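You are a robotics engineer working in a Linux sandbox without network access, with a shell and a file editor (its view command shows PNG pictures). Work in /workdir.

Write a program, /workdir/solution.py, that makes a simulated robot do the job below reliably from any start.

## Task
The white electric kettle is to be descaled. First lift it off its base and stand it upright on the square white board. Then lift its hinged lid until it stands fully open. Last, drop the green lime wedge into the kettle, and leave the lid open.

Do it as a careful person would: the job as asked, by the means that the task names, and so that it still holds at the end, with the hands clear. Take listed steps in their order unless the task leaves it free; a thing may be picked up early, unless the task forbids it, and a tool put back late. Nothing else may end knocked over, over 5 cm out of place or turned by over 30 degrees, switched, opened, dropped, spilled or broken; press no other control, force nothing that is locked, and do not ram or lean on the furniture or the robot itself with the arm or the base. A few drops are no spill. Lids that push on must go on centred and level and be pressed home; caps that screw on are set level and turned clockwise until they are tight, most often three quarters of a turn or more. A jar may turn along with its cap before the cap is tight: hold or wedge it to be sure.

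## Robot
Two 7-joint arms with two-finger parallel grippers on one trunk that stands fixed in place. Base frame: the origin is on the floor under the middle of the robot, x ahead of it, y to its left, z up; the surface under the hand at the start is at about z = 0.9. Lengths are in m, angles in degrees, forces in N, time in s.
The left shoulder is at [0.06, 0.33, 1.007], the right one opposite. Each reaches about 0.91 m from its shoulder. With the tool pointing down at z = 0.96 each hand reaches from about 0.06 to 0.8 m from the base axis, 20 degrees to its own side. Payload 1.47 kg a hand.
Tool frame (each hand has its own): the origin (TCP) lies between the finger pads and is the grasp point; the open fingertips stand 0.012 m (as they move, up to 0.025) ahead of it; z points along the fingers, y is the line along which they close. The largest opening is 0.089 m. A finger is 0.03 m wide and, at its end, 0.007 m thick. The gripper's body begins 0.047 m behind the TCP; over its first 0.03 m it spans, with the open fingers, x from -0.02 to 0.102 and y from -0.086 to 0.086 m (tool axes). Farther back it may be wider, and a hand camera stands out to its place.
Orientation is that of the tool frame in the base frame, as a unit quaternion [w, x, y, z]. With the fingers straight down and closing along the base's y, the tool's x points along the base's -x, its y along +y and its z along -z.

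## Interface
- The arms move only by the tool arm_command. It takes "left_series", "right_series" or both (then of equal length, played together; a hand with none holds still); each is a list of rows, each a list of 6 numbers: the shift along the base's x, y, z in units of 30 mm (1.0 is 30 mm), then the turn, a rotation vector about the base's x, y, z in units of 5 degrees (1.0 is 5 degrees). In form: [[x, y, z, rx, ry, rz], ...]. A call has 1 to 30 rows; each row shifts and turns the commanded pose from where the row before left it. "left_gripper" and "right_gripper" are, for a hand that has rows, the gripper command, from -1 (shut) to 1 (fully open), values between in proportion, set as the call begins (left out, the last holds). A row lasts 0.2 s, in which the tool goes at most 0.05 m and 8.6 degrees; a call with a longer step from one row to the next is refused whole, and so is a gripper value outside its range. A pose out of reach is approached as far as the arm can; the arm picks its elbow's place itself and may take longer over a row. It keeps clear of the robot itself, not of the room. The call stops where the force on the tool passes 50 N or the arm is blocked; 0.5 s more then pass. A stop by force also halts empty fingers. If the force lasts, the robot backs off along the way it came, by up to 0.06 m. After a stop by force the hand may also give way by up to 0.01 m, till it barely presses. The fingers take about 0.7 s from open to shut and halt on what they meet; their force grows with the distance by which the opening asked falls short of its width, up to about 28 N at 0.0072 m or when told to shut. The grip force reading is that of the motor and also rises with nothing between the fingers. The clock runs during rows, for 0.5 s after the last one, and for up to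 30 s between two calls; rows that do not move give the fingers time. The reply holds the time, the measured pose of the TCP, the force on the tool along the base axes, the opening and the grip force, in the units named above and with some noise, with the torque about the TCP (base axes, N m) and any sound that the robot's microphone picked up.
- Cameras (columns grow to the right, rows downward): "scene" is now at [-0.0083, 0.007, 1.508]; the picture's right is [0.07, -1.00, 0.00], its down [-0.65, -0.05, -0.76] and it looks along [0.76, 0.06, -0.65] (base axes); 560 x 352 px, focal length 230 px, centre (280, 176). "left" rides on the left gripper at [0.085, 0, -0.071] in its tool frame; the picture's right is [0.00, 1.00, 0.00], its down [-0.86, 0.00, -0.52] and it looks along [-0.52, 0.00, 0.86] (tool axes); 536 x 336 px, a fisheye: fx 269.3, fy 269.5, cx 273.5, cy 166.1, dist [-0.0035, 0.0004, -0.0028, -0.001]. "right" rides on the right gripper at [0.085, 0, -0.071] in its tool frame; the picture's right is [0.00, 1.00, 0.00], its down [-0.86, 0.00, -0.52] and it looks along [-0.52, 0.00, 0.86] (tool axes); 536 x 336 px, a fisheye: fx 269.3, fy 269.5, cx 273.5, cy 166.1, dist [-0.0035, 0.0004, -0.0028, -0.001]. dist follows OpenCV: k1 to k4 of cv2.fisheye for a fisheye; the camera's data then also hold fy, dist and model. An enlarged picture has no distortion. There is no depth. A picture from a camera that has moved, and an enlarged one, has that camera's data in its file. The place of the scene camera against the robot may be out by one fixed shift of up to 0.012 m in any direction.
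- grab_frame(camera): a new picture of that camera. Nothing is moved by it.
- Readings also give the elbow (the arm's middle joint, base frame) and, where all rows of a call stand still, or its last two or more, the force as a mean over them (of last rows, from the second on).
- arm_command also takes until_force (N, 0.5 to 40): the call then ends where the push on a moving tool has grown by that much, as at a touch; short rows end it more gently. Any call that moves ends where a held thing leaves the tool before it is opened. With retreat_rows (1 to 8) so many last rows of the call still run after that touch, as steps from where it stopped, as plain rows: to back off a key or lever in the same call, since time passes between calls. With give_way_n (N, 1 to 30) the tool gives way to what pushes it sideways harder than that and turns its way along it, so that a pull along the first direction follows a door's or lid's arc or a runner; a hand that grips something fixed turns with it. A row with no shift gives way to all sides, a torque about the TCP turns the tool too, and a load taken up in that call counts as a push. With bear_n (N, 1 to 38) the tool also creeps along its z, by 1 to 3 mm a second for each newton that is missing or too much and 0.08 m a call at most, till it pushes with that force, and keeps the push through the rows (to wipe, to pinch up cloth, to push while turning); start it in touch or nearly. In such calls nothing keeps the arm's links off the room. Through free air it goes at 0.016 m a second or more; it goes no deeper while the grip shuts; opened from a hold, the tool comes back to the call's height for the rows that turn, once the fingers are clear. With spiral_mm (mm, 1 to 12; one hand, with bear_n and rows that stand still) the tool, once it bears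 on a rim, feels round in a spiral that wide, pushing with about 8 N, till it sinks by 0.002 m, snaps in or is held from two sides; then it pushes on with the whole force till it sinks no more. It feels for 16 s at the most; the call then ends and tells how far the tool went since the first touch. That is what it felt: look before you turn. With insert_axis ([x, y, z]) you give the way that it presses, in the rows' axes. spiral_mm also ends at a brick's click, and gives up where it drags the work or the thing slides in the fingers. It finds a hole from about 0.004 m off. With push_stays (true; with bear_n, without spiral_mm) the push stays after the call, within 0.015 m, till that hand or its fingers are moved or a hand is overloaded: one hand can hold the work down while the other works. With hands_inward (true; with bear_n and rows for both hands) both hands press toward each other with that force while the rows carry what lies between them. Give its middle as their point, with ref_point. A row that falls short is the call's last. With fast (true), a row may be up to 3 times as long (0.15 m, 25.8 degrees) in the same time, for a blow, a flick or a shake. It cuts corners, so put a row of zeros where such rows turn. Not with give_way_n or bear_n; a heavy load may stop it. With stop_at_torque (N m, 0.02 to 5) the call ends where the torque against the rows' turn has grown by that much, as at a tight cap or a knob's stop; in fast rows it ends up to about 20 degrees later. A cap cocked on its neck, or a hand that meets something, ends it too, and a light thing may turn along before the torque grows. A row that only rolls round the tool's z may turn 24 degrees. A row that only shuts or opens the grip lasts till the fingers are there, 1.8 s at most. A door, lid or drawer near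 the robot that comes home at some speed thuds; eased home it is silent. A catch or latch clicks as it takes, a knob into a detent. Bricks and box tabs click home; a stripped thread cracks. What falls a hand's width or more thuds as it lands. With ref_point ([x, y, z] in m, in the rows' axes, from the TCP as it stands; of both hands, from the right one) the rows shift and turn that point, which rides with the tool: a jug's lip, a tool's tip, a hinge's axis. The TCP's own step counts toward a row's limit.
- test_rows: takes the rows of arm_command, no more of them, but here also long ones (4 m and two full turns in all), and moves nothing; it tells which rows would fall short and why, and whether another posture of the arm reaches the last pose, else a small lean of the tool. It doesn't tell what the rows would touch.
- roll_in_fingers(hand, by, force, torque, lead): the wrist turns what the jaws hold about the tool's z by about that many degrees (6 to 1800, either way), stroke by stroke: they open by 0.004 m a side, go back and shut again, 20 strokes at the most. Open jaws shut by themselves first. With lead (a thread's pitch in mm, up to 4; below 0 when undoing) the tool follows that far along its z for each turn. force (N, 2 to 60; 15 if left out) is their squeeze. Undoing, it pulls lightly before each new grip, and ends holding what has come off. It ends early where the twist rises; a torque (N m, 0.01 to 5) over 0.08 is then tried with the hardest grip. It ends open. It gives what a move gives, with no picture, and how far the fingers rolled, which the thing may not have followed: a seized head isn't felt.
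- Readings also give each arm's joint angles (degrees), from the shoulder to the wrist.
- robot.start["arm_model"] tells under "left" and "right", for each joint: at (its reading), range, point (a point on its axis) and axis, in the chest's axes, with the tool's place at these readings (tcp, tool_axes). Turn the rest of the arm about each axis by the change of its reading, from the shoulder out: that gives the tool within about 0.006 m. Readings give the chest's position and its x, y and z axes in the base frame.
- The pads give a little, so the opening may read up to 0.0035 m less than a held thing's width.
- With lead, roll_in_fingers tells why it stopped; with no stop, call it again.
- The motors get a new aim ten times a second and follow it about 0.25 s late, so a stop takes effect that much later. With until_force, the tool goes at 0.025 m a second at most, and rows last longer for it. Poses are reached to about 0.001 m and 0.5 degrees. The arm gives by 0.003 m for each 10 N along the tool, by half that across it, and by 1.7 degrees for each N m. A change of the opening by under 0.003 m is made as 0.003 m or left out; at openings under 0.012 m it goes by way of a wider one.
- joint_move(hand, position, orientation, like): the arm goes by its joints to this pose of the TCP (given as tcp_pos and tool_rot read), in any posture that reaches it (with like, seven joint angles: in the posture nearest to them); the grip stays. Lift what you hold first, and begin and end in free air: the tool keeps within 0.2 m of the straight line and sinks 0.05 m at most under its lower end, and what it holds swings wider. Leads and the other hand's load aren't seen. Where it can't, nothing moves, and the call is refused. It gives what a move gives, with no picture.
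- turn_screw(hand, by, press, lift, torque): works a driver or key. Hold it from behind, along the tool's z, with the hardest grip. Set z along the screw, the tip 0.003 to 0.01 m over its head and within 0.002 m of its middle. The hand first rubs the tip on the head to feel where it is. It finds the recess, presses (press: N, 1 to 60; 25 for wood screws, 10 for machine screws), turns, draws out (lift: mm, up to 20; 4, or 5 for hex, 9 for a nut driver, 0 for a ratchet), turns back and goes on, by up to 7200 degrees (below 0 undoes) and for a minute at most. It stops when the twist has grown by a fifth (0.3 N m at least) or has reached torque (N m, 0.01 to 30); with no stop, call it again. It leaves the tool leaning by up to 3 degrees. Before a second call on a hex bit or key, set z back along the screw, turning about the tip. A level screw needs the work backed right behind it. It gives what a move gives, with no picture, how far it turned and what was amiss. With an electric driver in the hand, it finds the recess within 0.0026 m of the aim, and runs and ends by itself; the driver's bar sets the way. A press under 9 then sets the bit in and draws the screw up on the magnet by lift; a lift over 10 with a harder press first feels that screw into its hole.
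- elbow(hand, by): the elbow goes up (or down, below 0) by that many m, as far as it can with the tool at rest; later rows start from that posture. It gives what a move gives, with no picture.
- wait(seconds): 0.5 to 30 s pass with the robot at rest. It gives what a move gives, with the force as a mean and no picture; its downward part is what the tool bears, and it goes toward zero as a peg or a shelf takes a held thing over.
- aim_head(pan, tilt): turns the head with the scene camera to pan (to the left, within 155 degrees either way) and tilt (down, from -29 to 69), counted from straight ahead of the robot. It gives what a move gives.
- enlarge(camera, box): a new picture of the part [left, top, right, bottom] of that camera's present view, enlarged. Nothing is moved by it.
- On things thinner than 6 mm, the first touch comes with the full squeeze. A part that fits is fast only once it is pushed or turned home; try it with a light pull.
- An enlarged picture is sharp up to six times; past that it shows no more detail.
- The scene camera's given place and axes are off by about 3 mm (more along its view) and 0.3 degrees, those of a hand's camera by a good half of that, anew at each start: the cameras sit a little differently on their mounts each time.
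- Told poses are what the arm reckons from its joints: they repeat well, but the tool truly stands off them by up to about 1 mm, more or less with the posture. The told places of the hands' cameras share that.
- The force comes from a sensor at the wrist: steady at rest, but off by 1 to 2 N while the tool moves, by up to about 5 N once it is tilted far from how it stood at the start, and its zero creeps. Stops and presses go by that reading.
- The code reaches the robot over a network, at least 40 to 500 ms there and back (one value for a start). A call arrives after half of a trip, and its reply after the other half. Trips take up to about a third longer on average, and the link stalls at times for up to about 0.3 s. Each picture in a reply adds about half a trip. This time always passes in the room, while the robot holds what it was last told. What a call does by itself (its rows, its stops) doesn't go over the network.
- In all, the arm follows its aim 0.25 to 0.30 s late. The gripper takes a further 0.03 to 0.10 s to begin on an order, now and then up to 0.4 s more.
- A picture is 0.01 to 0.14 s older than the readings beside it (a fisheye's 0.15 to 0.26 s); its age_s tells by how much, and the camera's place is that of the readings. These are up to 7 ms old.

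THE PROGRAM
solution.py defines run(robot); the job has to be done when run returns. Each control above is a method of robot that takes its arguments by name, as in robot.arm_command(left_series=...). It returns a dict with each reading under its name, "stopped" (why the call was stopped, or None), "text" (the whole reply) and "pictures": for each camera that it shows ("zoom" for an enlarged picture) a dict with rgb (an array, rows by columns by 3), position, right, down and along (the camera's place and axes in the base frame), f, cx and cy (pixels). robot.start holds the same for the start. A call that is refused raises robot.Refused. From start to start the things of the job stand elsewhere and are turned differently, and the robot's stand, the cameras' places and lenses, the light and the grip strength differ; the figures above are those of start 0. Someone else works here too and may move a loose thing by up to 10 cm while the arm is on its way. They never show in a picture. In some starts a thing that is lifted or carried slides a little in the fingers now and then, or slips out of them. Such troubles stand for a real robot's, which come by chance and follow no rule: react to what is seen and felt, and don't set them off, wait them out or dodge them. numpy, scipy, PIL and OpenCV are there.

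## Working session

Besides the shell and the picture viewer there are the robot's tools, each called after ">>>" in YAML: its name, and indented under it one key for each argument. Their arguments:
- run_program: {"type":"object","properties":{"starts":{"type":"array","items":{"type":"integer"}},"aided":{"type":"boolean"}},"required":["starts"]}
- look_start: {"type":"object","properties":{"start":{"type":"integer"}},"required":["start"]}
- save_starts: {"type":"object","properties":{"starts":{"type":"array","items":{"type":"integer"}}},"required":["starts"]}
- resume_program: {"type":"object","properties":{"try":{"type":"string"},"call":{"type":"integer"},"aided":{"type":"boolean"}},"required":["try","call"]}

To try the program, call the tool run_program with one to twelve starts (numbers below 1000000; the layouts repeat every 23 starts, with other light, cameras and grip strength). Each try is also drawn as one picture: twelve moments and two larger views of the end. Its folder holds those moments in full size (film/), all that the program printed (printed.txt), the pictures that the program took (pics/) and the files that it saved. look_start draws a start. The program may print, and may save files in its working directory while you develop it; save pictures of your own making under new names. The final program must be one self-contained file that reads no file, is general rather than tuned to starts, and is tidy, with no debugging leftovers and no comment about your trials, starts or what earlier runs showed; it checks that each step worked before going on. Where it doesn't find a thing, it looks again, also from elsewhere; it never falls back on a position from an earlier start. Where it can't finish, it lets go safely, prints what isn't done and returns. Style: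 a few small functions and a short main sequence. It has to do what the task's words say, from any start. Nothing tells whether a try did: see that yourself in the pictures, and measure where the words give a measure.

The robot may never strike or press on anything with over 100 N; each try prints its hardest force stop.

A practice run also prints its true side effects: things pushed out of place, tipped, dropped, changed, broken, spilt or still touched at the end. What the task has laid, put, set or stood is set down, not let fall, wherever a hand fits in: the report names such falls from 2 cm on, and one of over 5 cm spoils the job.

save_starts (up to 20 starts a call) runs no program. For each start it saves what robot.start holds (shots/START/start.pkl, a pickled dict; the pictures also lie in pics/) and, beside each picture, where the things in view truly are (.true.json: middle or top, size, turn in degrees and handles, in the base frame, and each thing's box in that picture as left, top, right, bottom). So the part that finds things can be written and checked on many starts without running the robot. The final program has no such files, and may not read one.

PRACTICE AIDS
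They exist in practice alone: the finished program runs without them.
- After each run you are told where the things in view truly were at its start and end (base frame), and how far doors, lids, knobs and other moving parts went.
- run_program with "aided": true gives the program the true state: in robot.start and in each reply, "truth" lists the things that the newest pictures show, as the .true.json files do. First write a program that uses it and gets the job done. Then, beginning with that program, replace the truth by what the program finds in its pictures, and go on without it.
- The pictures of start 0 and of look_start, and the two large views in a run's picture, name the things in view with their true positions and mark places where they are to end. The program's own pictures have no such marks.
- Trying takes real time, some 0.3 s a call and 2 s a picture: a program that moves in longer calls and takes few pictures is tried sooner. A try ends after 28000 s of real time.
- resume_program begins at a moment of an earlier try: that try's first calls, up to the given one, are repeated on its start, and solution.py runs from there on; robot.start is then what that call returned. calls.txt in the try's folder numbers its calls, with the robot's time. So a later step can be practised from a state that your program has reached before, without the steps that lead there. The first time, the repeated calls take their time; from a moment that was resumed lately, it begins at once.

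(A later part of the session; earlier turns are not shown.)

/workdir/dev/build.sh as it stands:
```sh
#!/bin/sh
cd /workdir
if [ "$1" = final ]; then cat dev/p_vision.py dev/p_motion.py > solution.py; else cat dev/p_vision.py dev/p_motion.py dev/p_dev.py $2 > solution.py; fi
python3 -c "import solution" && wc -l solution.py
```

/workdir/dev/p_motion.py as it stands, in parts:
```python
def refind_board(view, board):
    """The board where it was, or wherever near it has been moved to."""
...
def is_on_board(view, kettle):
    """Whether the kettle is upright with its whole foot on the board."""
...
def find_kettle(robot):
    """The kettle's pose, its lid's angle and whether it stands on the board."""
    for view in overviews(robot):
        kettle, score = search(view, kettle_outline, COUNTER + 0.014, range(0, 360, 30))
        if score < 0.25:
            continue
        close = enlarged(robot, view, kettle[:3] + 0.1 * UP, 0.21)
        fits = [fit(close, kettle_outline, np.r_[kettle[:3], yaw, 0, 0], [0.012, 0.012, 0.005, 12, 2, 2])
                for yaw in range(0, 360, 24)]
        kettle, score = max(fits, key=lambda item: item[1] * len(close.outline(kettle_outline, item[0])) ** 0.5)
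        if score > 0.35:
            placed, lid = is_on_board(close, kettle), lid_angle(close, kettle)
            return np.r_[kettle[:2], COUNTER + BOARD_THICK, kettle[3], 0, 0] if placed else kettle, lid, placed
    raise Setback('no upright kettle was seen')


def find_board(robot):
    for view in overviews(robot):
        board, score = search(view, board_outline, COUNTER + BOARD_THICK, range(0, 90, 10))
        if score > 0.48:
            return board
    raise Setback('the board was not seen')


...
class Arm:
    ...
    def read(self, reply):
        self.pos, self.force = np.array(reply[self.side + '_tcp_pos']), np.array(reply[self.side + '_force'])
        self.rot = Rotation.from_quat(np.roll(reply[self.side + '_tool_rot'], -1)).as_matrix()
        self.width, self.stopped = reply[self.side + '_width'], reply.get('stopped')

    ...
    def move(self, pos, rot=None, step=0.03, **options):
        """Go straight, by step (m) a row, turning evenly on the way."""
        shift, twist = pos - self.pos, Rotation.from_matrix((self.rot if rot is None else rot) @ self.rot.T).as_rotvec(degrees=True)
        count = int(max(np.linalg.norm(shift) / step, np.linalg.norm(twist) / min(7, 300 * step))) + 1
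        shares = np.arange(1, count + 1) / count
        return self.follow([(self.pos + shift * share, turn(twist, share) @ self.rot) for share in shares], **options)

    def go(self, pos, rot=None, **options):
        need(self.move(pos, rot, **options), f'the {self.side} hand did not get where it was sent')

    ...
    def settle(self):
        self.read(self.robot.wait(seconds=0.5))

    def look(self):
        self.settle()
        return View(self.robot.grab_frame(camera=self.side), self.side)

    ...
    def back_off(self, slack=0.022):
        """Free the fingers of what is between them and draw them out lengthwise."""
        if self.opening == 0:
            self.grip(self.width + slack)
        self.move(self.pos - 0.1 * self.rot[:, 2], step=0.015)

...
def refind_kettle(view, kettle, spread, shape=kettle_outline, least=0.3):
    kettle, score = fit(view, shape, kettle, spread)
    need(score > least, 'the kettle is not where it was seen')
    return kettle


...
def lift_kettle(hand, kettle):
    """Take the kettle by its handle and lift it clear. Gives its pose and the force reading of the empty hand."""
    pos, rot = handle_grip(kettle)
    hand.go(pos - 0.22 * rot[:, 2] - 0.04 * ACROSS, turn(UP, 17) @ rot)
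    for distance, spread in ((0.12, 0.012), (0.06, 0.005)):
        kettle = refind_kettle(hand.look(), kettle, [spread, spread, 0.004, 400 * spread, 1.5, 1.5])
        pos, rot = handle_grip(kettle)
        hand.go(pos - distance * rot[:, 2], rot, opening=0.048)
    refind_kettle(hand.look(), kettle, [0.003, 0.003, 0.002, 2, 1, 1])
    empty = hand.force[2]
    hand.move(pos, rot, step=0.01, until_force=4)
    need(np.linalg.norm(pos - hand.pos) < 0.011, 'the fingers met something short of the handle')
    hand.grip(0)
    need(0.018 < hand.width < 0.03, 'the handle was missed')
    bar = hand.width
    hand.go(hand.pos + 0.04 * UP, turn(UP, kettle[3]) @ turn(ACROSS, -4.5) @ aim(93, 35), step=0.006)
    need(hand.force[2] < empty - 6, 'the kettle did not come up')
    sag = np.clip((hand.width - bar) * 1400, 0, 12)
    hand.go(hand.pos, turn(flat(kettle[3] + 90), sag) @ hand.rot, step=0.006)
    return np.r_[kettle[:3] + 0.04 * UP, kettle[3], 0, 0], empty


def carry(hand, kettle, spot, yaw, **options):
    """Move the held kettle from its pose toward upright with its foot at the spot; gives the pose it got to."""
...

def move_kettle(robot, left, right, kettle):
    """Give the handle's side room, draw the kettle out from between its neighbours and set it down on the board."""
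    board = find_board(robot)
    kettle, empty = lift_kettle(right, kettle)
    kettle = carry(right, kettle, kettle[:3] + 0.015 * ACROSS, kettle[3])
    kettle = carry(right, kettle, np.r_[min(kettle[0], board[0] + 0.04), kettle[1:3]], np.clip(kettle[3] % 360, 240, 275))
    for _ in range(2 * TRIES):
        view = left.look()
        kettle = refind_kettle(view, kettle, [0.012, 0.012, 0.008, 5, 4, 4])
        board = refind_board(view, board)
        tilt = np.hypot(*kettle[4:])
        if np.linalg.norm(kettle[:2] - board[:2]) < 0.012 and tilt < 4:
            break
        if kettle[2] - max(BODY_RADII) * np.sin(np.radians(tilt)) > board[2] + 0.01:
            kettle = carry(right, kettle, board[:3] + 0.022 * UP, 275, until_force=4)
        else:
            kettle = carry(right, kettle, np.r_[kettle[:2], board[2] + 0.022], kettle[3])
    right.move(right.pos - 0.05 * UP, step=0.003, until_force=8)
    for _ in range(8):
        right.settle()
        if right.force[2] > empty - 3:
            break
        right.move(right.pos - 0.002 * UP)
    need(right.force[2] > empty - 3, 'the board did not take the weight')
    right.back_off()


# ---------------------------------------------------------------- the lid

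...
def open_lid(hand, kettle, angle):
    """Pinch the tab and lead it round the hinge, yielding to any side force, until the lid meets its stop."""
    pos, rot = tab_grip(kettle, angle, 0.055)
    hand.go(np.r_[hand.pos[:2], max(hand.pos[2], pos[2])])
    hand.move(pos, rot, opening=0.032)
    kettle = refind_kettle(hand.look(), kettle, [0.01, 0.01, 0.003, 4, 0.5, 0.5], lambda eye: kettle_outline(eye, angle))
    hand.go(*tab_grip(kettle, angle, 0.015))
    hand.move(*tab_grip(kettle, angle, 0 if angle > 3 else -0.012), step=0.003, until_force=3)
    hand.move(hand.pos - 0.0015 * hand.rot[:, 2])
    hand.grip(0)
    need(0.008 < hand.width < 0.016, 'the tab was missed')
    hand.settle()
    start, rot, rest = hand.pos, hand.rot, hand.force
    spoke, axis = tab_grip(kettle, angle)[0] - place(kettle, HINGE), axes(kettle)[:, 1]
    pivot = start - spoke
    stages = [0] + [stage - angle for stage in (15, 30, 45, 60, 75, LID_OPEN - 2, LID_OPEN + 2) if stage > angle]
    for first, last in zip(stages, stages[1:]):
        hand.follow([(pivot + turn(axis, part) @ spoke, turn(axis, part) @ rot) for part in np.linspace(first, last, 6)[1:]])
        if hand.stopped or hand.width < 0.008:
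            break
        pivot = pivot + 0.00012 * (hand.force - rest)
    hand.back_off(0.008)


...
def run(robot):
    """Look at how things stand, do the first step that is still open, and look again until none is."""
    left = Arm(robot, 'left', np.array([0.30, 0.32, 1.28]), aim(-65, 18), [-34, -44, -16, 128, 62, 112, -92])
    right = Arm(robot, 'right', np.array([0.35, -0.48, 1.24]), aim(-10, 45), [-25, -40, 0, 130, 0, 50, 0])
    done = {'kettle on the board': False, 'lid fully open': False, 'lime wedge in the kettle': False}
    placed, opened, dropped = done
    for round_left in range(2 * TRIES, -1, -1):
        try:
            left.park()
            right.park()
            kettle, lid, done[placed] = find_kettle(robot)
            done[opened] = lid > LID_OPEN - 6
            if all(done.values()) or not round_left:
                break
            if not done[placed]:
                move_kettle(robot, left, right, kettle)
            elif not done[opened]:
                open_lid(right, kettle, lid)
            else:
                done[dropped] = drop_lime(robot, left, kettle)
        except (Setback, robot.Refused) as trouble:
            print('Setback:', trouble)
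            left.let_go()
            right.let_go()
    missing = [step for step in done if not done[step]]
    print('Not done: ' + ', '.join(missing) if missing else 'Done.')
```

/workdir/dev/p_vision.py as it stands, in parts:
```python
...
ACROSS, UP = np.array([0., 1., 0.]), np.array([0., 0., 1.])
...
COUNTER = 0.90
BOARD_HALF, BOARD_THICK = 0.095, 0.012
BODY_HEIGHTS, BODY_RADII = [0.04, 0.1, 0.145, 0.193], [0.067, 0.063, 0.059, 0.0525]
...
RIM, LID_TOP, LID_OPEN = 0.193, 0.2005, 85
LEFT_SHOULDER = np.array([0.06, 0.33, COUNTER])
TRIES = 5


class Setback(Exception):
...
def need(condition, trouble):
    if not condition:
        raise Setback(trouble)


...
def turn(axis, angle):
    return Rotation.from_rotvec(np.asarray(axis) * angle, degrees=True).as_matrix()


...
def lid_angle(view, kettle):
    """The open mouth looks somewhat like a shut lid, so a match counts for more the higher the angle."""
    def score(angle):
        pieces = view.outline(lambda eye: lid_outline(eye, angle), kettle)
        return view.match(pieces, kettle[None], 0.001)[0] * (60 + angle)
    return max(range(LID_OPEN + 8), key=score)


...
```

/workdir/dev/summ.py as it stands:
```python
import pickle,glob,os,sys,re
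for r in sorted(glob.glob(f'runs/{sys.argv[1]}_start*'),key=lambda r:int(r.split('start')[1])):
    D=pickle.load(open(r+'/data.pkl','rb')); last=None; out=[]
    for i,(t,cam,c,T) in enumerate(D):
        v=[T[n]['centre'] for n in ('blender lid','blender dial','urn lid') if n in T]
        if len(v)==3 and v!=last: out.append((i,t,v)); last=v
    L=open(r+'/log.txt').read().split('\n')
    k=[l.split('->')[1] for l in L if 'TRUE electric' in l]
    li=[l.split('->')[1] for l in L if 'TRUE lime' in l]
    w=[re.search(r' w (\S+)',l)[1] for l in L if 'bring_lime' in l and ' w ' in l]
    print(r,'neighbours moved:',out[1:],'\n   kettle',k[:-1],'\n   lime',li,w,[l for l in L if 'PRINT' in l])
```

>>> run_program:
  starts: [4,5,13,24,40,41,42,43]
  aided: true

```text
start 4: the program ran to its end; ended at 206 s after 123 calls; force stops 0; side effects: none; picture: runs/018_start4/film.png
truly, at the start (base frame, m): electric kettle middle [0.804, -0.318, 1.017], turned -117.0 degrees; pineapple board middle [0.43, -0.03, 0.906], turned -90.0 degrees; kettle lid middle [0.815, -0.299, 1.116], turned to -0.0 degrees (shut 0.0, open 85.0); lime wedge middle [0.487, 0.333, 0.911], turned -146.0 degrees; urn spigot middle [0.585, 0.006, 1.08], turned to 0.0 degrees (shut 0.0, open 60.0); urn lid middle [0.715, -0.095, 1.285], turned -128.0 degrees
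truly, at the end (base frame, m): electric kettle middle [0.432, -0.057, 1.011], turned -85.0 degrees; pineapple board middle [0.43, -0.03, 0.906], turned -90.0 degrees; kettle lid middle [0.433, -0.074, 1.16], turned to 85.0 degrees (shut 0.0, open 85.0); blender lid middle [0.753, -0.496, 1.267], turned -98.0 degrees; blender dial middle [0.671, -0.457, 0.974], turned to 0.0 degrees (shut 0.0, open 90.0); blender jar middle [0.749, -0.52, 1.139], turned -98.0 degrees; blender rotor middle [0.753, -0.496, 1.052], turned to 0.0 degrees (shut 0.0, open 360.0)
truly, parts that move: kettle lid turns from 0 (shut) to 85 (open) degrees: -0 at the start, -0 to 85 on the way, 85 at the end; urn spigot turns from 0 (shut) to 60 (open) degrees: 0 at the start, 0 to 0 on the way, 0 at the end; blender dial turns from 0 (shut) to 90 (open) degrees: 0 at the start, 0 to 0 on the way, 0 at the end; blender rotor turns from 0 (shut) to 360 (open) degrees: 0 at the start, 0 to 0 on the way, 0 at the end; kettle switch turns from 0 (shut) to 14 (open) degrees: 0 at the start, 0 to 0 on the way, 0 at the end; urn switch turns from -12 (shut) to 12 (open) degrees: -12 at the start, -12 to -12 on the way, -12 at the end
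Done.

start 5: the program ran to its end; ended at 210 s after 125 calls; force stops 0; side effects: none; picture: runs/018_start5/film.png
truly, at the start (base frame, m): electric kettle middle [0.804, -0.318, 1.017], turned -117.0 degrees; pineapple board middle [0.43, -0.03, 0.906], turned -90.0 degrees; kettle lid middle [0.815, -0.299, 1.116], turned to -0.0 degrees (shut 0.0, open 85.0); lime wedge middle [0.403, 0.369, 0.911], turned -158.0 degrees; urn spigot middle [0.585, 0.006, 1.08], turned to 0.0 degrees (shut 0.0, open 60.0); urn lid middle [0.715, -0.095, 1.285], turned -128.0 degrees
truly, at the end (base frame, m): electric kettle middle [0.428, -0.06, 1.011], turned -82.0 degrees; pineapple board middle [0.43, -0.03, 0.906], turned -90.0 degrees; kettle lid middle [0.43, -0.076, 1.16], turned to 84.9 degrees (shut 0.0, open 85.0); blender lid middle [0.753, -0.496, 1.267], turned -98.0 degrees; blender dial middle [0.671, -0.457, 0.974], turned to 0.0 degrees (shut 0.0, open 90.0); blender jar middle [0.749, -0.52, 1.139], turned -98.0 degrees; blender rotor middle [0.753, -0.496, 1.052], turned to 0.0 degrees (shut 0.0, open 360.0)
truly, parts that move: kettle lid turns from 0 (shut) to 85 (open) degrees: -0 at the start, -0 to 85 on the way, 84.9 at the end; urn spigot turns from 0 (shut) to 60 (open) degrees: 0 at the start, 0 to 0 on the way, 0 at the end; blender dial turns from 0 (shut) to 90 (open) degrees: 0 at the start, 0 to 0 on the way, 0 at the end; blender rotor turns from 0 (shut) to 360 (open) degrees: 0 at the start, 0 to 0 on the way, 0 at the end; kettle switch turns from 0 (shut) to 14 (open) degrees: 0 at the start, 0 to 0 on the way, 0 at the end; urn switch turns from -12 (shut) to 12 (open) degrees: -12 at the start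, -12 to -12 on the way, -12 at the end
Done.

start 13: the program ran to its end; ended at 201 s after 122 calls; force stops 0; side effects: none; picture: runs/018_start13/film.png
truly, at the start (base frame, m): electric kettle middle [0.804, -0.318, 1.017], turned -117.0 degrees; pineapple board middle [0.43, -0.03, 0.906], turned -90.0 degrees; kettle lid middle [0.815, -0.299, 1.116], turned to -0.0 degrees (shut 0.0, open 85.0); lime wedge middle [0.527, 0.188, 0.911], turned -83.0 degrees; urn spigot middle [0.585, 0.006, 1.08], turned to 0.0 degrees (shut 0.0, open 60.0); urn lid middle [0.715, -0.095, 1.285], turned -128.0 degrees
truly, at the end (base frame, m): electric kettle middle [0.43, -0.062, 1.011], turned -85.0 degrees; pineapple board middle [0.43, -0.03, 0.906], turned -90.0 degrees; kettle lid middle [0.431, -0.078, 1.16], turned to 84.9 degrees (shut 0.0, open 85.0); blender lid middle [0.753, -0.496, 1.267], turned -98.0 degrees; blender dial middle [0.671, -0.457, 0.974], turned to 0.0 degrees (shut 0.0, open 90.0); blender jar middle [0.749, -0.52, 1.139], turned -98.0 degrees; blender rotor middle [0.753, -0.496, 1.052], turned to 0.0 degrees (shut 0.0, open 360.0)
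truly, parts that move: kettle lid turns from 0 (shut) to 85 (open) degrees: -0 at the start, -0 to 85 on the way, 84.9 at the end; urn spigot turns from 0 (shut) to 60 (open) degrees: 0 at the start, 0 to 0 on the way, 0 at the end; blender dial turns from 0 (shut) to 90 (open) degrees: 0 at the start, 0 to 0 on the way, 0 at the end; blender rotor turns from 0 (shut) to 360 (open) degrees: 0 at the start, 0 to 0 on the way, 0 at the end; kettle switch turns from 0 (shut) to 14 (open) degrees: 0 at the start, 0 to 0 on the way, 0 at the end; urn switch turns from -12 (shut) to 12 (open) degrees: -12 at the start, -12 to -12 on the way, -12 at the end
Done.

start 24: the program ran to its end; ended at 234 s after 120 calls; force stops 0; side effects: none; picture: runs/018_start24/film.png
truly, at the start (base frame, m): electric kettle middle [0.804, -0.318, 1.017], turned -117.0 degrees; pineapple board middle [0.43, -0.03, 0.906], turned -90.0 degrees; kettle lid middle [0.815, -0.299, 1.116], turned to -0.0 degrees (shut 0.0, open 85.0); lime wedge middle [0.493, 0.392, 0.911], turned 176.0 degrees; urn spigot middle [0.585, 0.006, 1.08], turned to 0.0 degrees (shut 0.0, open 60.0); urn lid middle [0.715, -0.095, 1.285], turned -128.0 degrees
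truly, at the end (base frame, m): electric kettle middle [0.433, -0.063, 1.011], turned -84.0 degrees; pineapple board middle [0.43, -0.03, 0.906], turned -90.0 degrees; kettle lid middle [0.435, -0.08, 1.16], turned to 85.0 degrees (shut 0.0, open 85.0); blender lid middle [0.753, -0.496, 1.267], turned -98.0 degrees; blender dial middle [0.671, -0.457, 0.974], turned to 0.0 degrees (shut 0.0, open 90.0); blender jar middle [0.749, -0.52, 1.139], turned -98.0 degrees; blender rotor middle [0.753, -0.496, 1.052], turned to 0.0 degrees (shut 0.0, open 360.0)
truly, parts that move: kettle lid turns from 0 (shut) to 85 (open) degrees: -0 at the start, -0 to 85 on the way, 85 at the end; urn spigot turns from 0 (shut) to 60 (open) degrees: 0 at the start, 0 to 0 on the way, 0 at the end; blender dial turns from 0 (shut) to 90 (open) degrees: 0 at the start, 0 to 0 on the way, 0 at the end; blender rotor turns from 0 (shut) to 360 (open) degrees: 0 at the start, 0 to 0 on the way, 0 at the end; kettle switch turns from 0 (shut) to 14 (open) degrees: 0 at the start, 0 to 0 on the way, 0 at the end; urn switch turns from -12 (shut) to 12 (open) degrees: -12 at the start, -12 to -12 on the way, -12 at the end
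Done.

start 40: the program ran to its end; ended at 215 s after 120 calls; force stops 0; side effects: none; picture: runs/018_start40/film.png
truly, at the start (base frame, m): electric kettle middle [0.804, -0.318, 1.017], turned -117.0 degrees; pineapple board middle [0.43, -0.03, 0.906], turned -90.0 degrees; kettle lid middle [0.816, -0.299, 1.116], turned to -0.0 degrees (shut 0.0, open 85.0); lime wedge middle [0.716, 0.297, 0.911], turned 138.0 degrees; urn spigot middle [0.585, 0.007, 1.08], turned to 0.0 degrees (shut 0.0, open 60.0); urn lid middle [0.715, -0.095, 1.285], turned -128.0 degrees
truly, at the end (base frame, m): electric kettle middle [0.435, -0.057, 1.011], turned -84.0 degrees; pineapple board middle [0.43, -0.03, 0.906], turned -90.0 degrees; kettle lid middle [0.437, -0.074, 1.16], turned to 85.0 degrees (shut 0.0, open 85.0); blender lid middle [0.753, -0.496, 1.267], turned -98.0 degrees; blender dial middle [0.671, -0.456, 0.974], turned to 0.0 degrees (shut 0.0, open 90.0); blender jar middle [0.75, -0.52, 1.139], turned -98.0 degrees; blender rotor middle [0.753, -0.496, 1.052], turned to 0.0 degrees (shut 0.0, open 360.0)
truly, parts that move: kettle lid turns from 0 (shut) to 85 (open) degrees: -0 at the start, -0 to 85 on the way, 85 at the end; urn spigot turns from 0 (shut) to 60 (open) degrees: 0 at the start, 0 to 0 on the way, 0 at the end; blender dial turns from 0 (shut) to 90 (open) degrees: 0 at the start, 0 to 0 on the way, 0 at the end; blender rotor turns from 0 (shut) to 360 (open) degrees: 0 at the start, 0 to 0 on the way, 0 at the end; kettle switch turns from 0 (shut) to 14 (open) degrees: 0 at the start, 0 to 0 on the way, 0 at the end; urn switch turns from -12 (shut) to 12 (open) degrees: -12 at the start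, -12 to -12 on the way, -12 at the end
Done.

start 41: the program ran to its end; ended at 222 s after 120 calls; force stops 0; side effects: none; picture: runs/018_start41/film.png
truly, at the start (base frame, m): electric kettle middle [0.804, -0.318, 1.017], turned -117.0 degrees; pineapple board middle [0.43, -0.03, 0.906], turned -90.0 degrees; kettle lid middle [0.816, -0.299, 1.116], turned to -0.0 degrees (shut 0.0, open 85.0); lime wedge middle [0.463, 0.464, 0.911], turned 65.0 degrees; urn spigot middle [0.585, 0.007, 1.08], turned to 0.0 degrees (shut 0.0, open 60.0); urn lid middle [0.715, -0.095, 1.285], turned -128.0 degrees
truly, at the end (base frame, m): electric kettle middle [0.433, -0.058, 1.011], turned -85.0 degrees; pineapple board middle [0.43, -0.03, 0.906], turned -90.0 degrees; kettle lid middle [0.434, -0.075, 1.16], turned to 84.8 degrees (shut 0.0, open 85.0); blender lid middle [0.753, -0.496, 1.267], turned -98.0 degrees; blender dial middle [0.671, -0.456, 0.974], turned to 0.0 degrees (shut 0.0, open 90.0); blender jar middle [0.75, -0.52, 1.139], turned -98.0 degrees; blender rotor middle [0.753, -0.496, 1.052], turned to 0.0 degrees (shut 0.0, open 360.0)
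truly, parts that move: kettle lid turns from 0 (shut) to 85 (open) degrees: -0 at the start, -0 to 85 on the way, 84.8 at the end; urn spigot turns from 0 (shut) to 60 (open) degrees: 0 at the start, 0 to 0 on the way, 0 at the end; blender dial turns from 0 (shut) to 90 (open) degrees: 0 at the start, 0 to 0 on the way, 0 at the end; blender rotor turns from 0 (shut) to 360 (open) degrees: 0 at the start, 0 to 0 on the way, 0 at the end; kettle switch turns from 0 (shut) to 14 (open) degrees: 0 at the start, 0 to 0 on the way, 0 at the end; urn switch turns from -12 (shut) to 12 (open) degrees: -12 at the start, -12 to -12 on the way, -12 at the end
Done.

start 42: the program ran to its end; ended at 215 s after 120 calls; force stops 0; side effects: none; picture: runs/018_start42/film.png
truly, at the start (base frame, m): electric kettle middle [0.804, -0.418, 1.017], turned -117.0 degrees; pineapple board middle [0.43, -0.13, 0.906], turned -90.0 degrees; kettle lid middle [0.815, -0.399, 1.116], turned to -0.0 degrees (shut 0.0, open 85.0); lime wedge middle [0.382, 0.11, 0.911], turned -162.0 degrees; urn spigot middle [0.585, -0.094, 1.08], turned to 0.0 degrees (shut 0.0, open 60.0)
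truly, at the end (base frame, m): electric kettle middle [0.437, -0.167, 1.011], turned -84.0 degrees; pineapple board middle [0.43, -0.13, 0.906], turned -90.0 degrees; kettle lid middle [0.438, -0.183, 1.16], turned to 83.9 degrees (shut 0.0, open 85.0); kettle switch middle [0.445, -0.246, 0.934], turned to 0.0 degrees (shut 0.0, open 14.0); blender lid middle [0.753, -0.596, 1.267], turned -98.0 degrees; blender dial middle [0.671, -0.557, 0.974], turned to 0.0 degrees (shut 0.0, open 90.0); blender jar middle [0.749, -0.62, 1.139], turned -98.0 degrees
truly, parts that move: kettle lid turns from 0 (shut) to 85 (open) degrees: -0 at the start, -0 to 85 on the way, 83.9 at the end; urn spigot turns from 0 (shut) to 60 (open) degrees: 0 at the start, 0 to 0 on the way, 0 at the end; blender dial turns from 0 (shut) to 90 (open) degrees: 0 at the start, 0 to 0 on the way, 0 at the end; blender rotor turns from 0 (shut) to 360 (open) degrees: 0 at the start, 0 to 0 on the way, 0 at the end; kettle switch turns from 0 (shut) to 14 (open) degrees: 0 at the start, 0 to 0 on the way, 0 at the end; urn switch turns from -12 (shut) to 12 (open) degrees: -12 at the start, -12 to -12 on the way, -12 at the end
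Done.

start 43: the program ran to its end; ended at 194 s after 120 calls; force stops 0; side effects: none; picture: runs/018_start43/film.png
truly, at the start (base frame, m): electric kettle middle [0.804, -0.318, 1.017], turned -117.0 degrees; pineapple board middle [0.43, -0.03, 0.906], turned -90.0 degrees; kettle lid middle [0.816, -0.299, 1.116], turned to -0.0 degrees (shut 0.0, open 85.0); lime wedge middle [0.731, 0.299, 0.911], turned -65.0 degrees; urn spigot middle [0.585, 0.007, 1.08], turned to 0.0 degrees (shut 0.0, open 60.0); urn lid middle [0.715, -0.095, 1.285], turned -128.0 degrees
truly, at the end (base frame, m): electric kettle middle [0.435, -0.062, 1.011], turned -85.0 degrees; pineapple board middle [0.43, -0.03, 0.906], turned -90.0 degrees; kettle lid middle [0.437, -0.078, 1.16], turned to 84.2 degrees (shut 0.0, open 85.0); blender lid middle [0.753, -0.496, 1.267], turned -98.0 degrees; blender dial middle [0.671, -0.456, 0.974], turned to 0.0 degrees (shut 0.0, open 90.0); blender jar middle [0.75, -0.52, 1.139], turned -98.0 degrees; blender rotor middle [0.753, -0.496, 1.052], turned to 0.0 degrees (shut 0.0, open 360.0)
truly, parts that move: kettle lid turns from 0 (shut) to 85 (open) degrees: -0 at the start, -0 to 85 on the way, 84.2 at the end; urn spigot turns from 0 (shut) to 60 (open) degrees: 0 at the start, 0 to 0 on the way, 0 at the end; blender dial turns from 0 (shut) to 90 (open) degrees: 0 at the start, 0 to 0 on the way, 0 at the end; blender rotor turns from 0 (shut) to 360 (open) degrees: 0 at the start, 0 to 0 on the way, 0 at the end; kettle switch turns from 0 (shut) to 14 (open) degrees: 0 at the start, 0 to 0 on the way, 0 at the end; urn switch turns from -12 (shut) to 12 (open) degrees: -12 at the start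, -12 to -12 on the way, -12 at the end
Done.
```

```bash
cd /workdir && python3 dev/summ.py 018; python3 dev/summ.py 016; grep -h "fit \[" runs/018_start*/log.txt | awk '{print}' | grep -c .; for r in runs/018_start*; do grep "fit \[" $r/log.txt | sed -E 's/.*\] (0\.[0-9]+) step.*/\1/' | tr '\n' ' '; echo $r; done
```

```text
runs/018_start4 neighbours moved: [] 
   kettle [' [0.466, -0.304, 1.055] -118.0 1', ' [0.451, -0.2, 1.041] -103.0 2', ' [0.433, -0.059, 1.031] -85.0 0'] 
   lime [' [0.423, 0.043, 1.178] 7.0 39', ' [0.433, -0.071, 0.927] -1.0 0'] ['0.0474', '0.0474', '0.0467', '0.0467', '0.0467'] ['PRINT Done.']
runs/018_start5 neighbours moved: [] 
   kettle [' [0.464, -0.309, 1.053] -122.0 7', ' [0.436, -0.061, 1.028] -85.0 5', ' [0.425, -0.058, 1.027] -81.0 3'] 
   lime [' [0.412, 0.044, 1.178] 8.0 48', ' [0.42, 0.0, 0.927] 10.0 0'] ['0.0481', '0.0481', '0.0481', '0.0481', '0.0481'] ['PRINT Done.']
runs/018_start13 neighbours moved: [] 
   kettle [' [0.471, -0.306, 1.051] -119.0 4', ' [0.43, -0.061, 1.031] -84.0 1'] 
   lime [' [0.426, 0.031, 1.187] -177.0 51', ' [0.43, -0.044, 0.927] 177.0 0'] ['0.0472', '0.0468', '0.0468', '0.0468', '0.0464'] ['PRINT Done.']
runs/018_start24 neighbours moved: [] 
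   kettle [' [0.459, -0.307, 1.053] -119.0 4', ' [0.434, -0.061, 1.028] -84.0 1', ' [0.434, -0.061, 1.011] -84.0 0'] 
   lime [' [0.416, 0.026, 1.178] 6.0 48', ' [0.426, 0.0, 0.927] 20.0 0'] ['0.0479', '0.0479', '0.0479', '0.0479', '0.0479'] ['PRINT Done.']
runs/018_start40 neighbours moved: [] 
   kettle [' [0.464, -0.306, 1.056] -118.0 2', ' [0.435, -0.059, 1.033] -85.0 1'] 
   lime [' [0.424, 0.041, 1.176] 7.0 42', ' [0.394, -0.013, 0.923] 94.0 134'] ['0.0476', '0.0473', '0.0473', '0.0473', '0.0469'] ['PRINT Done.']
runs/018_start41 neighbours moved: [] 
   kettle [' [0.47, -0.303, 1.057] -117.0 2', ' [0.434, -0.06, 1.029] -85.0 1', ' [0.435, -0.06, 1.011] -86.0 0'] 
   lime [' [0.433, 0.023, 1.194] -174.0 47', ' [0.431, -0.042, 0.927] -168.0 0'] ['0.048', '0.048', '0.048', '0.048', '0.048'] ['PRINT Done.']
runs/018_start42 neighbours moved: [] 
   kettle [' [0.458, -0.408, 1.049] -117.0 4', ' [0.436, -0.166, 1.023] -84.0 1', ' [0.437, -0.165, 1.011] -85.0 0'] 
   lime [' [0.424, -0.079, 1.179] 7.0 48', ' [0.434, -0.101, 0.927] -10.0 0'] ['0.0484', '0.0484', '0.0484', '0.0484', '0.0484'] ['PRINT Done.']
runs/018_start43 neighbours moved: [] 
   kettle [' [0.453, -0.307, 1.056] -119.0 2', ' [0.436, -0.061, 1.029] -85.0 0'] 
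   lime [' [0.416, 0.031, 1.189] -175.0 48', ' [0.43, -0.043, 0.927] 173.0 0'] ['0.048', '0.048', '0.048', '0.048', '0.048'] ['PRINT Done.']
runs/016_start7 neighbours moved: [] 
   kettle [' [0.46, -0.307, 1.046] -117.0 5', ' [0.43, -0.057, 1.029] -82.0 3', ' [0.433, -0.056, 1.011] -83.0 0'] 
   lime [' [0.42, 0.023, 1.188] -172.0 48', ' [0.435, -0.014, 0.927] -167.0 0'] ['0.0485', '0.0485', '0.0485', '0.0485', '0.0485'] ['PRINT Done.']
runs/016_start12 neighbours moved: [] 
   kettle [' [0.462, -0.305, 1.049] -115.0 4', ' [0.434, -0.076, 1.026] -86.0 4', ' [0.425, -0.053, 1.033] -83.0 2'] 
   lime [' [0.418, 0.035, 1.188] -177.0 53', ' [0.428, -0.037, 0.927] 171.0 0'] ['0.0472', '0.0472', '0.0472', '0.0472', '0.0472'] ['PRINT Done.']
runs/016_start13 neighbours moved: [] 
   kettle [' [0.469, -0.304, 1.055] -118.0 2', ' [0.439, -0.107, 1.031] -91.0 4', ' [0.43, -0.056, 1.032] -84.0 1'] 
   lime [' [0.422, 0.036, 1.189] -174.0 53', ' [0.425, -0.047, 0.927] 166.0 0'] ['0.0468', '0.0468', '0.0468', '0.0468', '0.0468'] ['PRINT Done.']
runs/016_start20 neighbours moved: [] 
   kettle [' [0.464, -0.305, 1.054] -117.0 2', ' [0.45, -0.178, 1.037] -101.0 3', ' [0.432, -0.06, 1.028] -84.0 1'] 
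   lime [' [0.421, 0.014, 1.189] -175.0 52', ' [0.428, -0.04, 0.927] -163.0 0'] ['0.0477', '0.0477', '0.0477', '0.0477', '0.0477'] ['PRINT Done.']
runs/016_start24 neighbours moved: [(6, 'move_kettle', [[0.752, -0.496, 1.267], [0.67, -0.458, 0.974], [0.715, -0.095, 1.285]])] 
   kettle [' [0.483, -0.34, 1.031] -155.0 20', ' [0.431, -0.354, 0.999] -153.0 0', ' [0.438, -0.35, 1.04] -120.0 3', ' [0.436, -0.057, 1.029] -84.0 1', ' [0.436, -0.058, 1.011] -85.0 0'] 
   lime [' [0.416, 0.03, 1.177] 7.0 46', ' [0.431, 0.006, 0.927] 14.0 0'] ['0.0479', '0.0476', '0.0476', '0.0476', '0.0476'] ['PRINT Setback: the kettle is not where it was seen', 'PRINT Done.']
runs/016_start27 neighbours moved: [] 
   kettle [' [0.455, -0.309, 1.053] -118.0 2', ' [0.434, -0.059, 1.029] -85.0 1'] 
   lime [' [0.419, 0.042, 1.179] 5.0 44', ' [0.439, -0.063, 0.923] 35.0 134'] ['0.0477', '0.0472', '0.0472', '0.0472', '0.0472'] ['PRINT Done.']
58
0.49 0.48 0.41 0.49 0.47 0.55 0.46 runs/018_start13
0.47 0.49 0.44 0.55 0.54 0.56 0.42 runs/018_start24
0.46 0.46 0.38 0.54 0.55 0.53 0.51 0.54 runs/018_start4
0.49 0.43 0.38 0.58 0.61 0.47 0.53 runs/018_start40
0.49 0.45 0.4 0.51 0.53 0.48 0.46 runs/018_start41
0.43 0.41 0.39 0.56 0.52 0.46 0.38 runs/018_start42
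0.51 0.5 0.4 0.57 0.56 0.54 0.45 runs/018_start43
0.47 0.46 0.37 0.47 0.51 0.49 0.45 0.49 runs/018_start5
```

```bash
cd /workdir && python3 - <<'E'
s=open('dev/p_motion.py').read()
def sub(a,b):
    global s
    assert s.count(a)==1,(s.count(a),a)
    s=s.replace(a,b)
sub('''            placed, lid = is_on_board(close, kettle), lid_angle(close, kettle)
            return np.r_[kettle[:2], COUNTER + BOARD_THICK, kettle[3], 0, 0] if placed else kettle, lid, placed
''','''            placed, lid = is_on_board(close, kettle), lid_angle(close, kettle)
            if placed:
                kettle[[2, 4, 5]] = COUNTER + BOARD_THICK, 0, 0
            return kettle, lid, placed
''')
a=s.index('def move_kettle('); b=s.index('# ---------------------------------------------------------------- the lid')
s=s[:a]+'''def bring_over_board(hand, watcher, kettle, board):
    """Steer the held kettle to just over the board's middle, by what the other hand's camera shows of both."""
    for _ in range(2 * TRIES):
        view = watcher.look()
        kettle = refind_kettle(view, kettle, [0.012, 0.012, 0.008, 5, 4, 4])
        board = refind_board(view, board)
        tilt = np.hypot(*kettle[4:])
        if np.linalg.norm(kettle[:2] - board[:2]) < 0.012 and tilt < 4:
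            return
        if kettle[2] - max(BODY_RADII) * np.sin(np.radians(tilt)) > board[2] + 0.01:
            kettle = carry(hand, kettle, board[:3] + 0.022 * UP, HANDLE_RIGHT, until_force=4)
        else:
            kettle = carry(hand, kettle, np.r_[kettle[:2], board[2] + 0.022], kettle[3])


def set_down(hand, empty):
    """Lower what is held until the hand bears no more than when empty, and let go."""
    hand.move(hand.pos - 0.05 * UP, step=0.003, until_force=8)
    for _ in range(8):
        hand.settle()
        if hand.force[2] > empty - 3:
            break
        hand.move(hand.pos - 0.002 * UP)
    need(hand.force[2] > empty - 3, 'the board did not take the weight')
    hand.back_off()


def move_kettle(robot, left, right, kettle):
    """Lift the kettle, give its handle's side room, draw it out from between its neighbours and stand it on the board."""
    board = find_board(robot)
    kettle, empty = lift_kettle(right, kettle)
    kettle = carry(right, kettle, kettle[:3] + 0.015 * ACROSS, kettle[3])
    forward = np.r_[min(kettle[0], board[0] + 0.04), kettle[1:3]]
    kettle = carry(right, kettle, forward, np.clip(kettle[3] % 360, HANDLE_RIGHT - 35, HANDLE_RIGHT))
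    bring_over_board(right, left, kettle, board)
    set_down(right, empty)


'''+s[b:]
sub('''    hand.go(pos - 0.22 * rot[:, 2] - 0.04 * ACROSS, turn(UP, 17) @ rot)
''','''    hand.go(pos - 0.22 * rot[:, 2] - 0.04 * ACROSS, turn(UP, 17) @ rot)
''')
sub('''    sag = np.clip((hand.width - bar) * 1400, 0, 12)
''','''    sag = np.clip((hand.width - bar) * 1400, 0, 12)  # a handle that tips in the grip prises the fingers apart
''')
sub('''        pivot = pivot + 0.00012 * (hand.force - rest)
''','''        pivot = pivot + GIVE * (hand.force - rest)
''')
sub('''    for round_left in range(2 * TRIES, -1, -1):''','''    for rounds_left in range(2 * TRIES, -1, -1):''')
sub('''or not round_left:''','''or not rounds_left:''')
open('dev/p_motion.py','w').write(s)
s=open('dev/p_vision.py').read()
sub('''LEFT_SHOULDER = np.array([0.06, 0.33, COUNTER])
''','''LEFT_SHOULDER = np.array([0.06, 0.33, COUNTER])
HANDLE_RIGHT = 275  # the kettle's yaw on the board: handle to the right hand, spout to the left
GIVE = 0.00012  # how far the hand yields to the lid, in m for each N
''')
open('dev/p_vision.py','w').write(s)
E
sh dev/build.sh final; python3 -m pyflakes solution.py 2>&1 | head; awk 'length>125' solution.py | wc -l; sed -n '1,32p;330,460p' solution.py
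```

```text
627 solution.py
python3.13: No module named pyflakes
3
"""Stand the kettle on the board, open its lid and drop the lime wedge into it.

A pose is [x, y, z, yaw, pitch, roll] in metres and degrees. The kettle's own frame has its origin under the
middle of its foot, x toward the handle and z up. Kettle and board are found by laying their outlines on the
edges in the pictures, the lime by its colour.
"""
import itertools

import cv2
import numpy as np
from scipy.spatial.transform import Rotation

ACROSS, UP = np.array([0., 1., 0.]), np.array([0., 0., 1.])
CIRCLE = np.linspace(0, 360, 61)
COUNTER = 0.90
BOARD_HALF, BOARD_THICK = 0.095, 0.012
BODY_HEIGHTS, BODY_RADII = [0.04, 0.1, 0.145, 0.193], [0.067, 0.063, 0.059, 0.0525]
HANDLE = np.array([[0.055, 0, 0.184], [0.085, 0, 0.185], [0.096, 0, 0.178], [0.1025, 0, 0.165],
                   [0.1076, 0, 0.122], [0.096, 0, 0.089], [0.0816, 0, 0.057], [0.068, 0, 0.047]])
HINGE = np.array([0.049, 0, 0.2005])
RIM, LID_TOP, LID_OPEN = 0.193, 0.2005, 85
LEFT_SHOULDER = np.array([0.06, 0.33, COUNTER])
HANDLE_RIGHT = 275  # the kettle's yaw on the board: handle to the right hand, spout to the left
GIVE = 0.00012  # how far the hand yields to the lid, in m for each N
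TRIES = 5


class Setback(Exception):
    """A step went wrong, or what it needs was not seen."""


def need(condition, trouble):

    def read(self, reply):
        self.pos, self.force = np.array(reply[self.side + '_tcp_pos']), np.array(reply[self.side + '_force'])
        self.rot = Rotation.from_quat(np.roll(reply[self.side + '_tool_rot'], -1)).as_matrix()
        self.width, self.stopped = reply[self.side + '_width'], reply.get('stopped')

    def is_at(self, pos, rot):
        return np.linalg.norm(pos - self.pos) < 0.006 and Rotation.from_matrix(rot @ self.rot.T).magnitude() < np.radians(4)

    def follow(self, path, opening=None, **options):
        """Take the tool through the (position, axes) pairs; tell whether it got to the last."""
        rows = [[*(b[0] - a[0]) / 0.03, *Rotation.from_matrix(b[1] @ a[1].T).as_rotvec(degrees=True) / 5]
                for a, b in zip([(self.pos, self.rot)] + path, path)]
        if opening is not None:
            self.opening, options[self.side + '_gripper'] = opening, min(1, 2 * opening / 0.089 - 1)
        for first in range(0, len(rows), 30):
            options[self.side + '_series'] = np.array(rows[first:first + 30]).tolist()
            self.read(self.robot.arm_command(**options))
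            if self.stopped:
                return False
        return self.is_at(*path[-1])

    def move(self, pos, rot=None, step=0.03, **options):
        """Go straight, by step (m) a row, turning evenly on the way."""
        shift, twist = pos - self.pos, Rotation.from_matrix((self.rot if rot is None else rot) @ self.rot.T).as_rotvec(degrees=True)
        count = int(max(np.linalg.norm(shift) / step, np.linalg.norm(twist) / min(7, 300 * step))) + 1
        shares = np.arange(1, count + 1) / count
        return self.follow([(self.pos + shift * share, turn(twist, share) @ self.rot) for share in shares], **options)

    def go(self, pos, rot=None, **options):
        need(self.move(pos, rot, **options), f'the {self.side} hand did not get where it was sent')

    def grip(self, opening):
        self.follow([(self.pos, self.rot)] * 5, opening)

    def settle(self):
        self.read(self.robot.wait(seconds=0.5))

    def look(self):
        self.settle()
        return View(self.robot.grab_frame(camera=self.side), self.side)

    def swing(self, pos, rot, posture):
        """Go by the joints into the posture nearest the given one; only for open air."""
        quaternion = np.roll(Rotation.from_matrix(rot).as_quat(), 1).tolist()
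        try:
            self.read(self.robot.joint_move(hand=self.side, position=pos.tolist(), orientation=quaternion, like=posture))
        except self.robot.Refused:
            self.go(pos, rot)

    def back_off(self, slack=0.022):
        """Free the fingers of what is between them and draw them out lengthwise."""
        if self.opening == 0:
            self.grip(self.width + slack)
        self.move(self.pos - 0.1 * self.rot[:, 2], step=0.015)

    def let_go(self):
        """Set down whatever is held, and back off."""
        self.settle()
        if self.opening == 0 and self.width > 0.008:
            self.move(np.r_[self.pos[:2], COUNTER], step=0.005, until_force=6)
        if not self.is_at(*self.rest[:2]):
            self.back_off()

    def park(self):
        if self.pos[2] < 1.05:
            self.move(np.r_[self.pos[:2], 1.05])
        if not self.is_at(*self.rest[:2]):
            self.move(self.rest[0], step=0.04)
            self.swing(*self.rest)
            self.grip(0.089)


# ---------------------------------------------------------------- the kettle onto the board

def refind_kettle(view, kettle, spread, shape=kettle_outline, least=0.3):
    kettle, score = fit(view, shape, kettle, spread)
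    need(score > least, 'the kettle is not where it was seen')
    return kettle


def handle_grip(kettle):
    """From the side, one finger through the handle, the pads along its slanting bar."""
    return place(kettle, [0.1056, 0, 0.143]), axes(kettle) @ turn(ACROSS, -4) @ aim(93, 35)


def lift_kettle(hand, kettle):
    """Take the kettle by its handle and lift it clear. Gives its pose and the force reading of the empty hand."""
    pos, rot = handle_grip(kettle)
    hand.go(pos - 0.22 * rot[:, 2] - 0.04 * ACROSS, turn(UP, 17) @ rot)
    for distance, spread in ((0.12, 0.012), (0.06, 0.005)):
        kettle = refind_kettle(hand.look(), kettle, [spread, spread, 0.004, 400 * spread, 1.5, 1.5])
        pos, rot = handle_grip(kettle)
        hand.go(pos - distance * rot[:, 2], rot, opening=0.048)
    refind_kettle(hand.look(), kettle, [0.003, 0.003, 0.002, 2, 1, 1])
    empty = hand.force[2]
    hand.move(pos, rot, step=0.01, until_force=4)
    need(np.linalg.norm(pos - hand.pos) < 0.011, 'the fingers met something short of the handle')
    hand.grip(0)
    need(0.018 < hand.width < 0.03, 'the handle was missed')
    bar = hand.width
    hand.go(hand.pos + 0.04 * UP, turn(UP, kettle[3]) @ turn(ACROSS, -4.5) @ aim(93, 35), step=0.006)
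    need(hand.force[2] < empty - 6, 'the kettle did not come up')
    sag = np.clip((hand.width - bar) * 1400, 0, 12)  # a handle that tips in the grip prises the fingers apart
    hand.go(hand.pos, turn(flat(kettle[3] + 90), sag) @ hand.rot, step=0.006)
    return np.r_[kettle[:3] + 0.04 * UP, kettle[3], 0, 0], empty


def carry(hand, kettle, spot, yaw, **options):
    """Move the held kettle from its pose toward upright with its foot at the spot; gives the pose it got to."""
    held_at, held_axes = (kettle[:3] - hand.pos) @ hand.rot, hand.rot.T @ axes(kettle)
    rot = turn(UP, yaw) @ held_axes.T
    hand.move(spot - rot @ held_at, rot, step=0.015, **options)
    need(hand.width > 0.015, 'the kettle slipped out')
    return np.r_[hand.pos + hand.rot @ held_at, Rotation.from_matrix(hand.rot @ held_axes).as_euler('ZYX', degrees=True)]


def bring_over_board(hand, watcher, kettle, board):
    """Steer the held kettle to just over the board's middle, by what the other hand's camera shows of both."""
    for _ in range(2 * TRIES):
        view = watcher.look()
        kettle = refind_kettle(view, kettle, [0.012, 0.012, 0.008, 5, 4, 4])
        board = refind_board(view, board)
        tilt = np.hypot(*kettle[4:])
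        if np.linalg.norm(kettle[:2] - board[:2]) < 0.012 and tilt < 4:
            return
        if kettle[2] - max(BODY_RADII) * np.sin(np.radians(tilt)) > board[2] + 0.01:
            kettle = carry(hand, kettle, board[:3] + 0.022 * UP, HANDLE_RIGHT, until_force=4)
        else:
            kettle = carry(hand, kettle, np.r_[kettle[:2], board[2] + 0.022], kettle[3])
```

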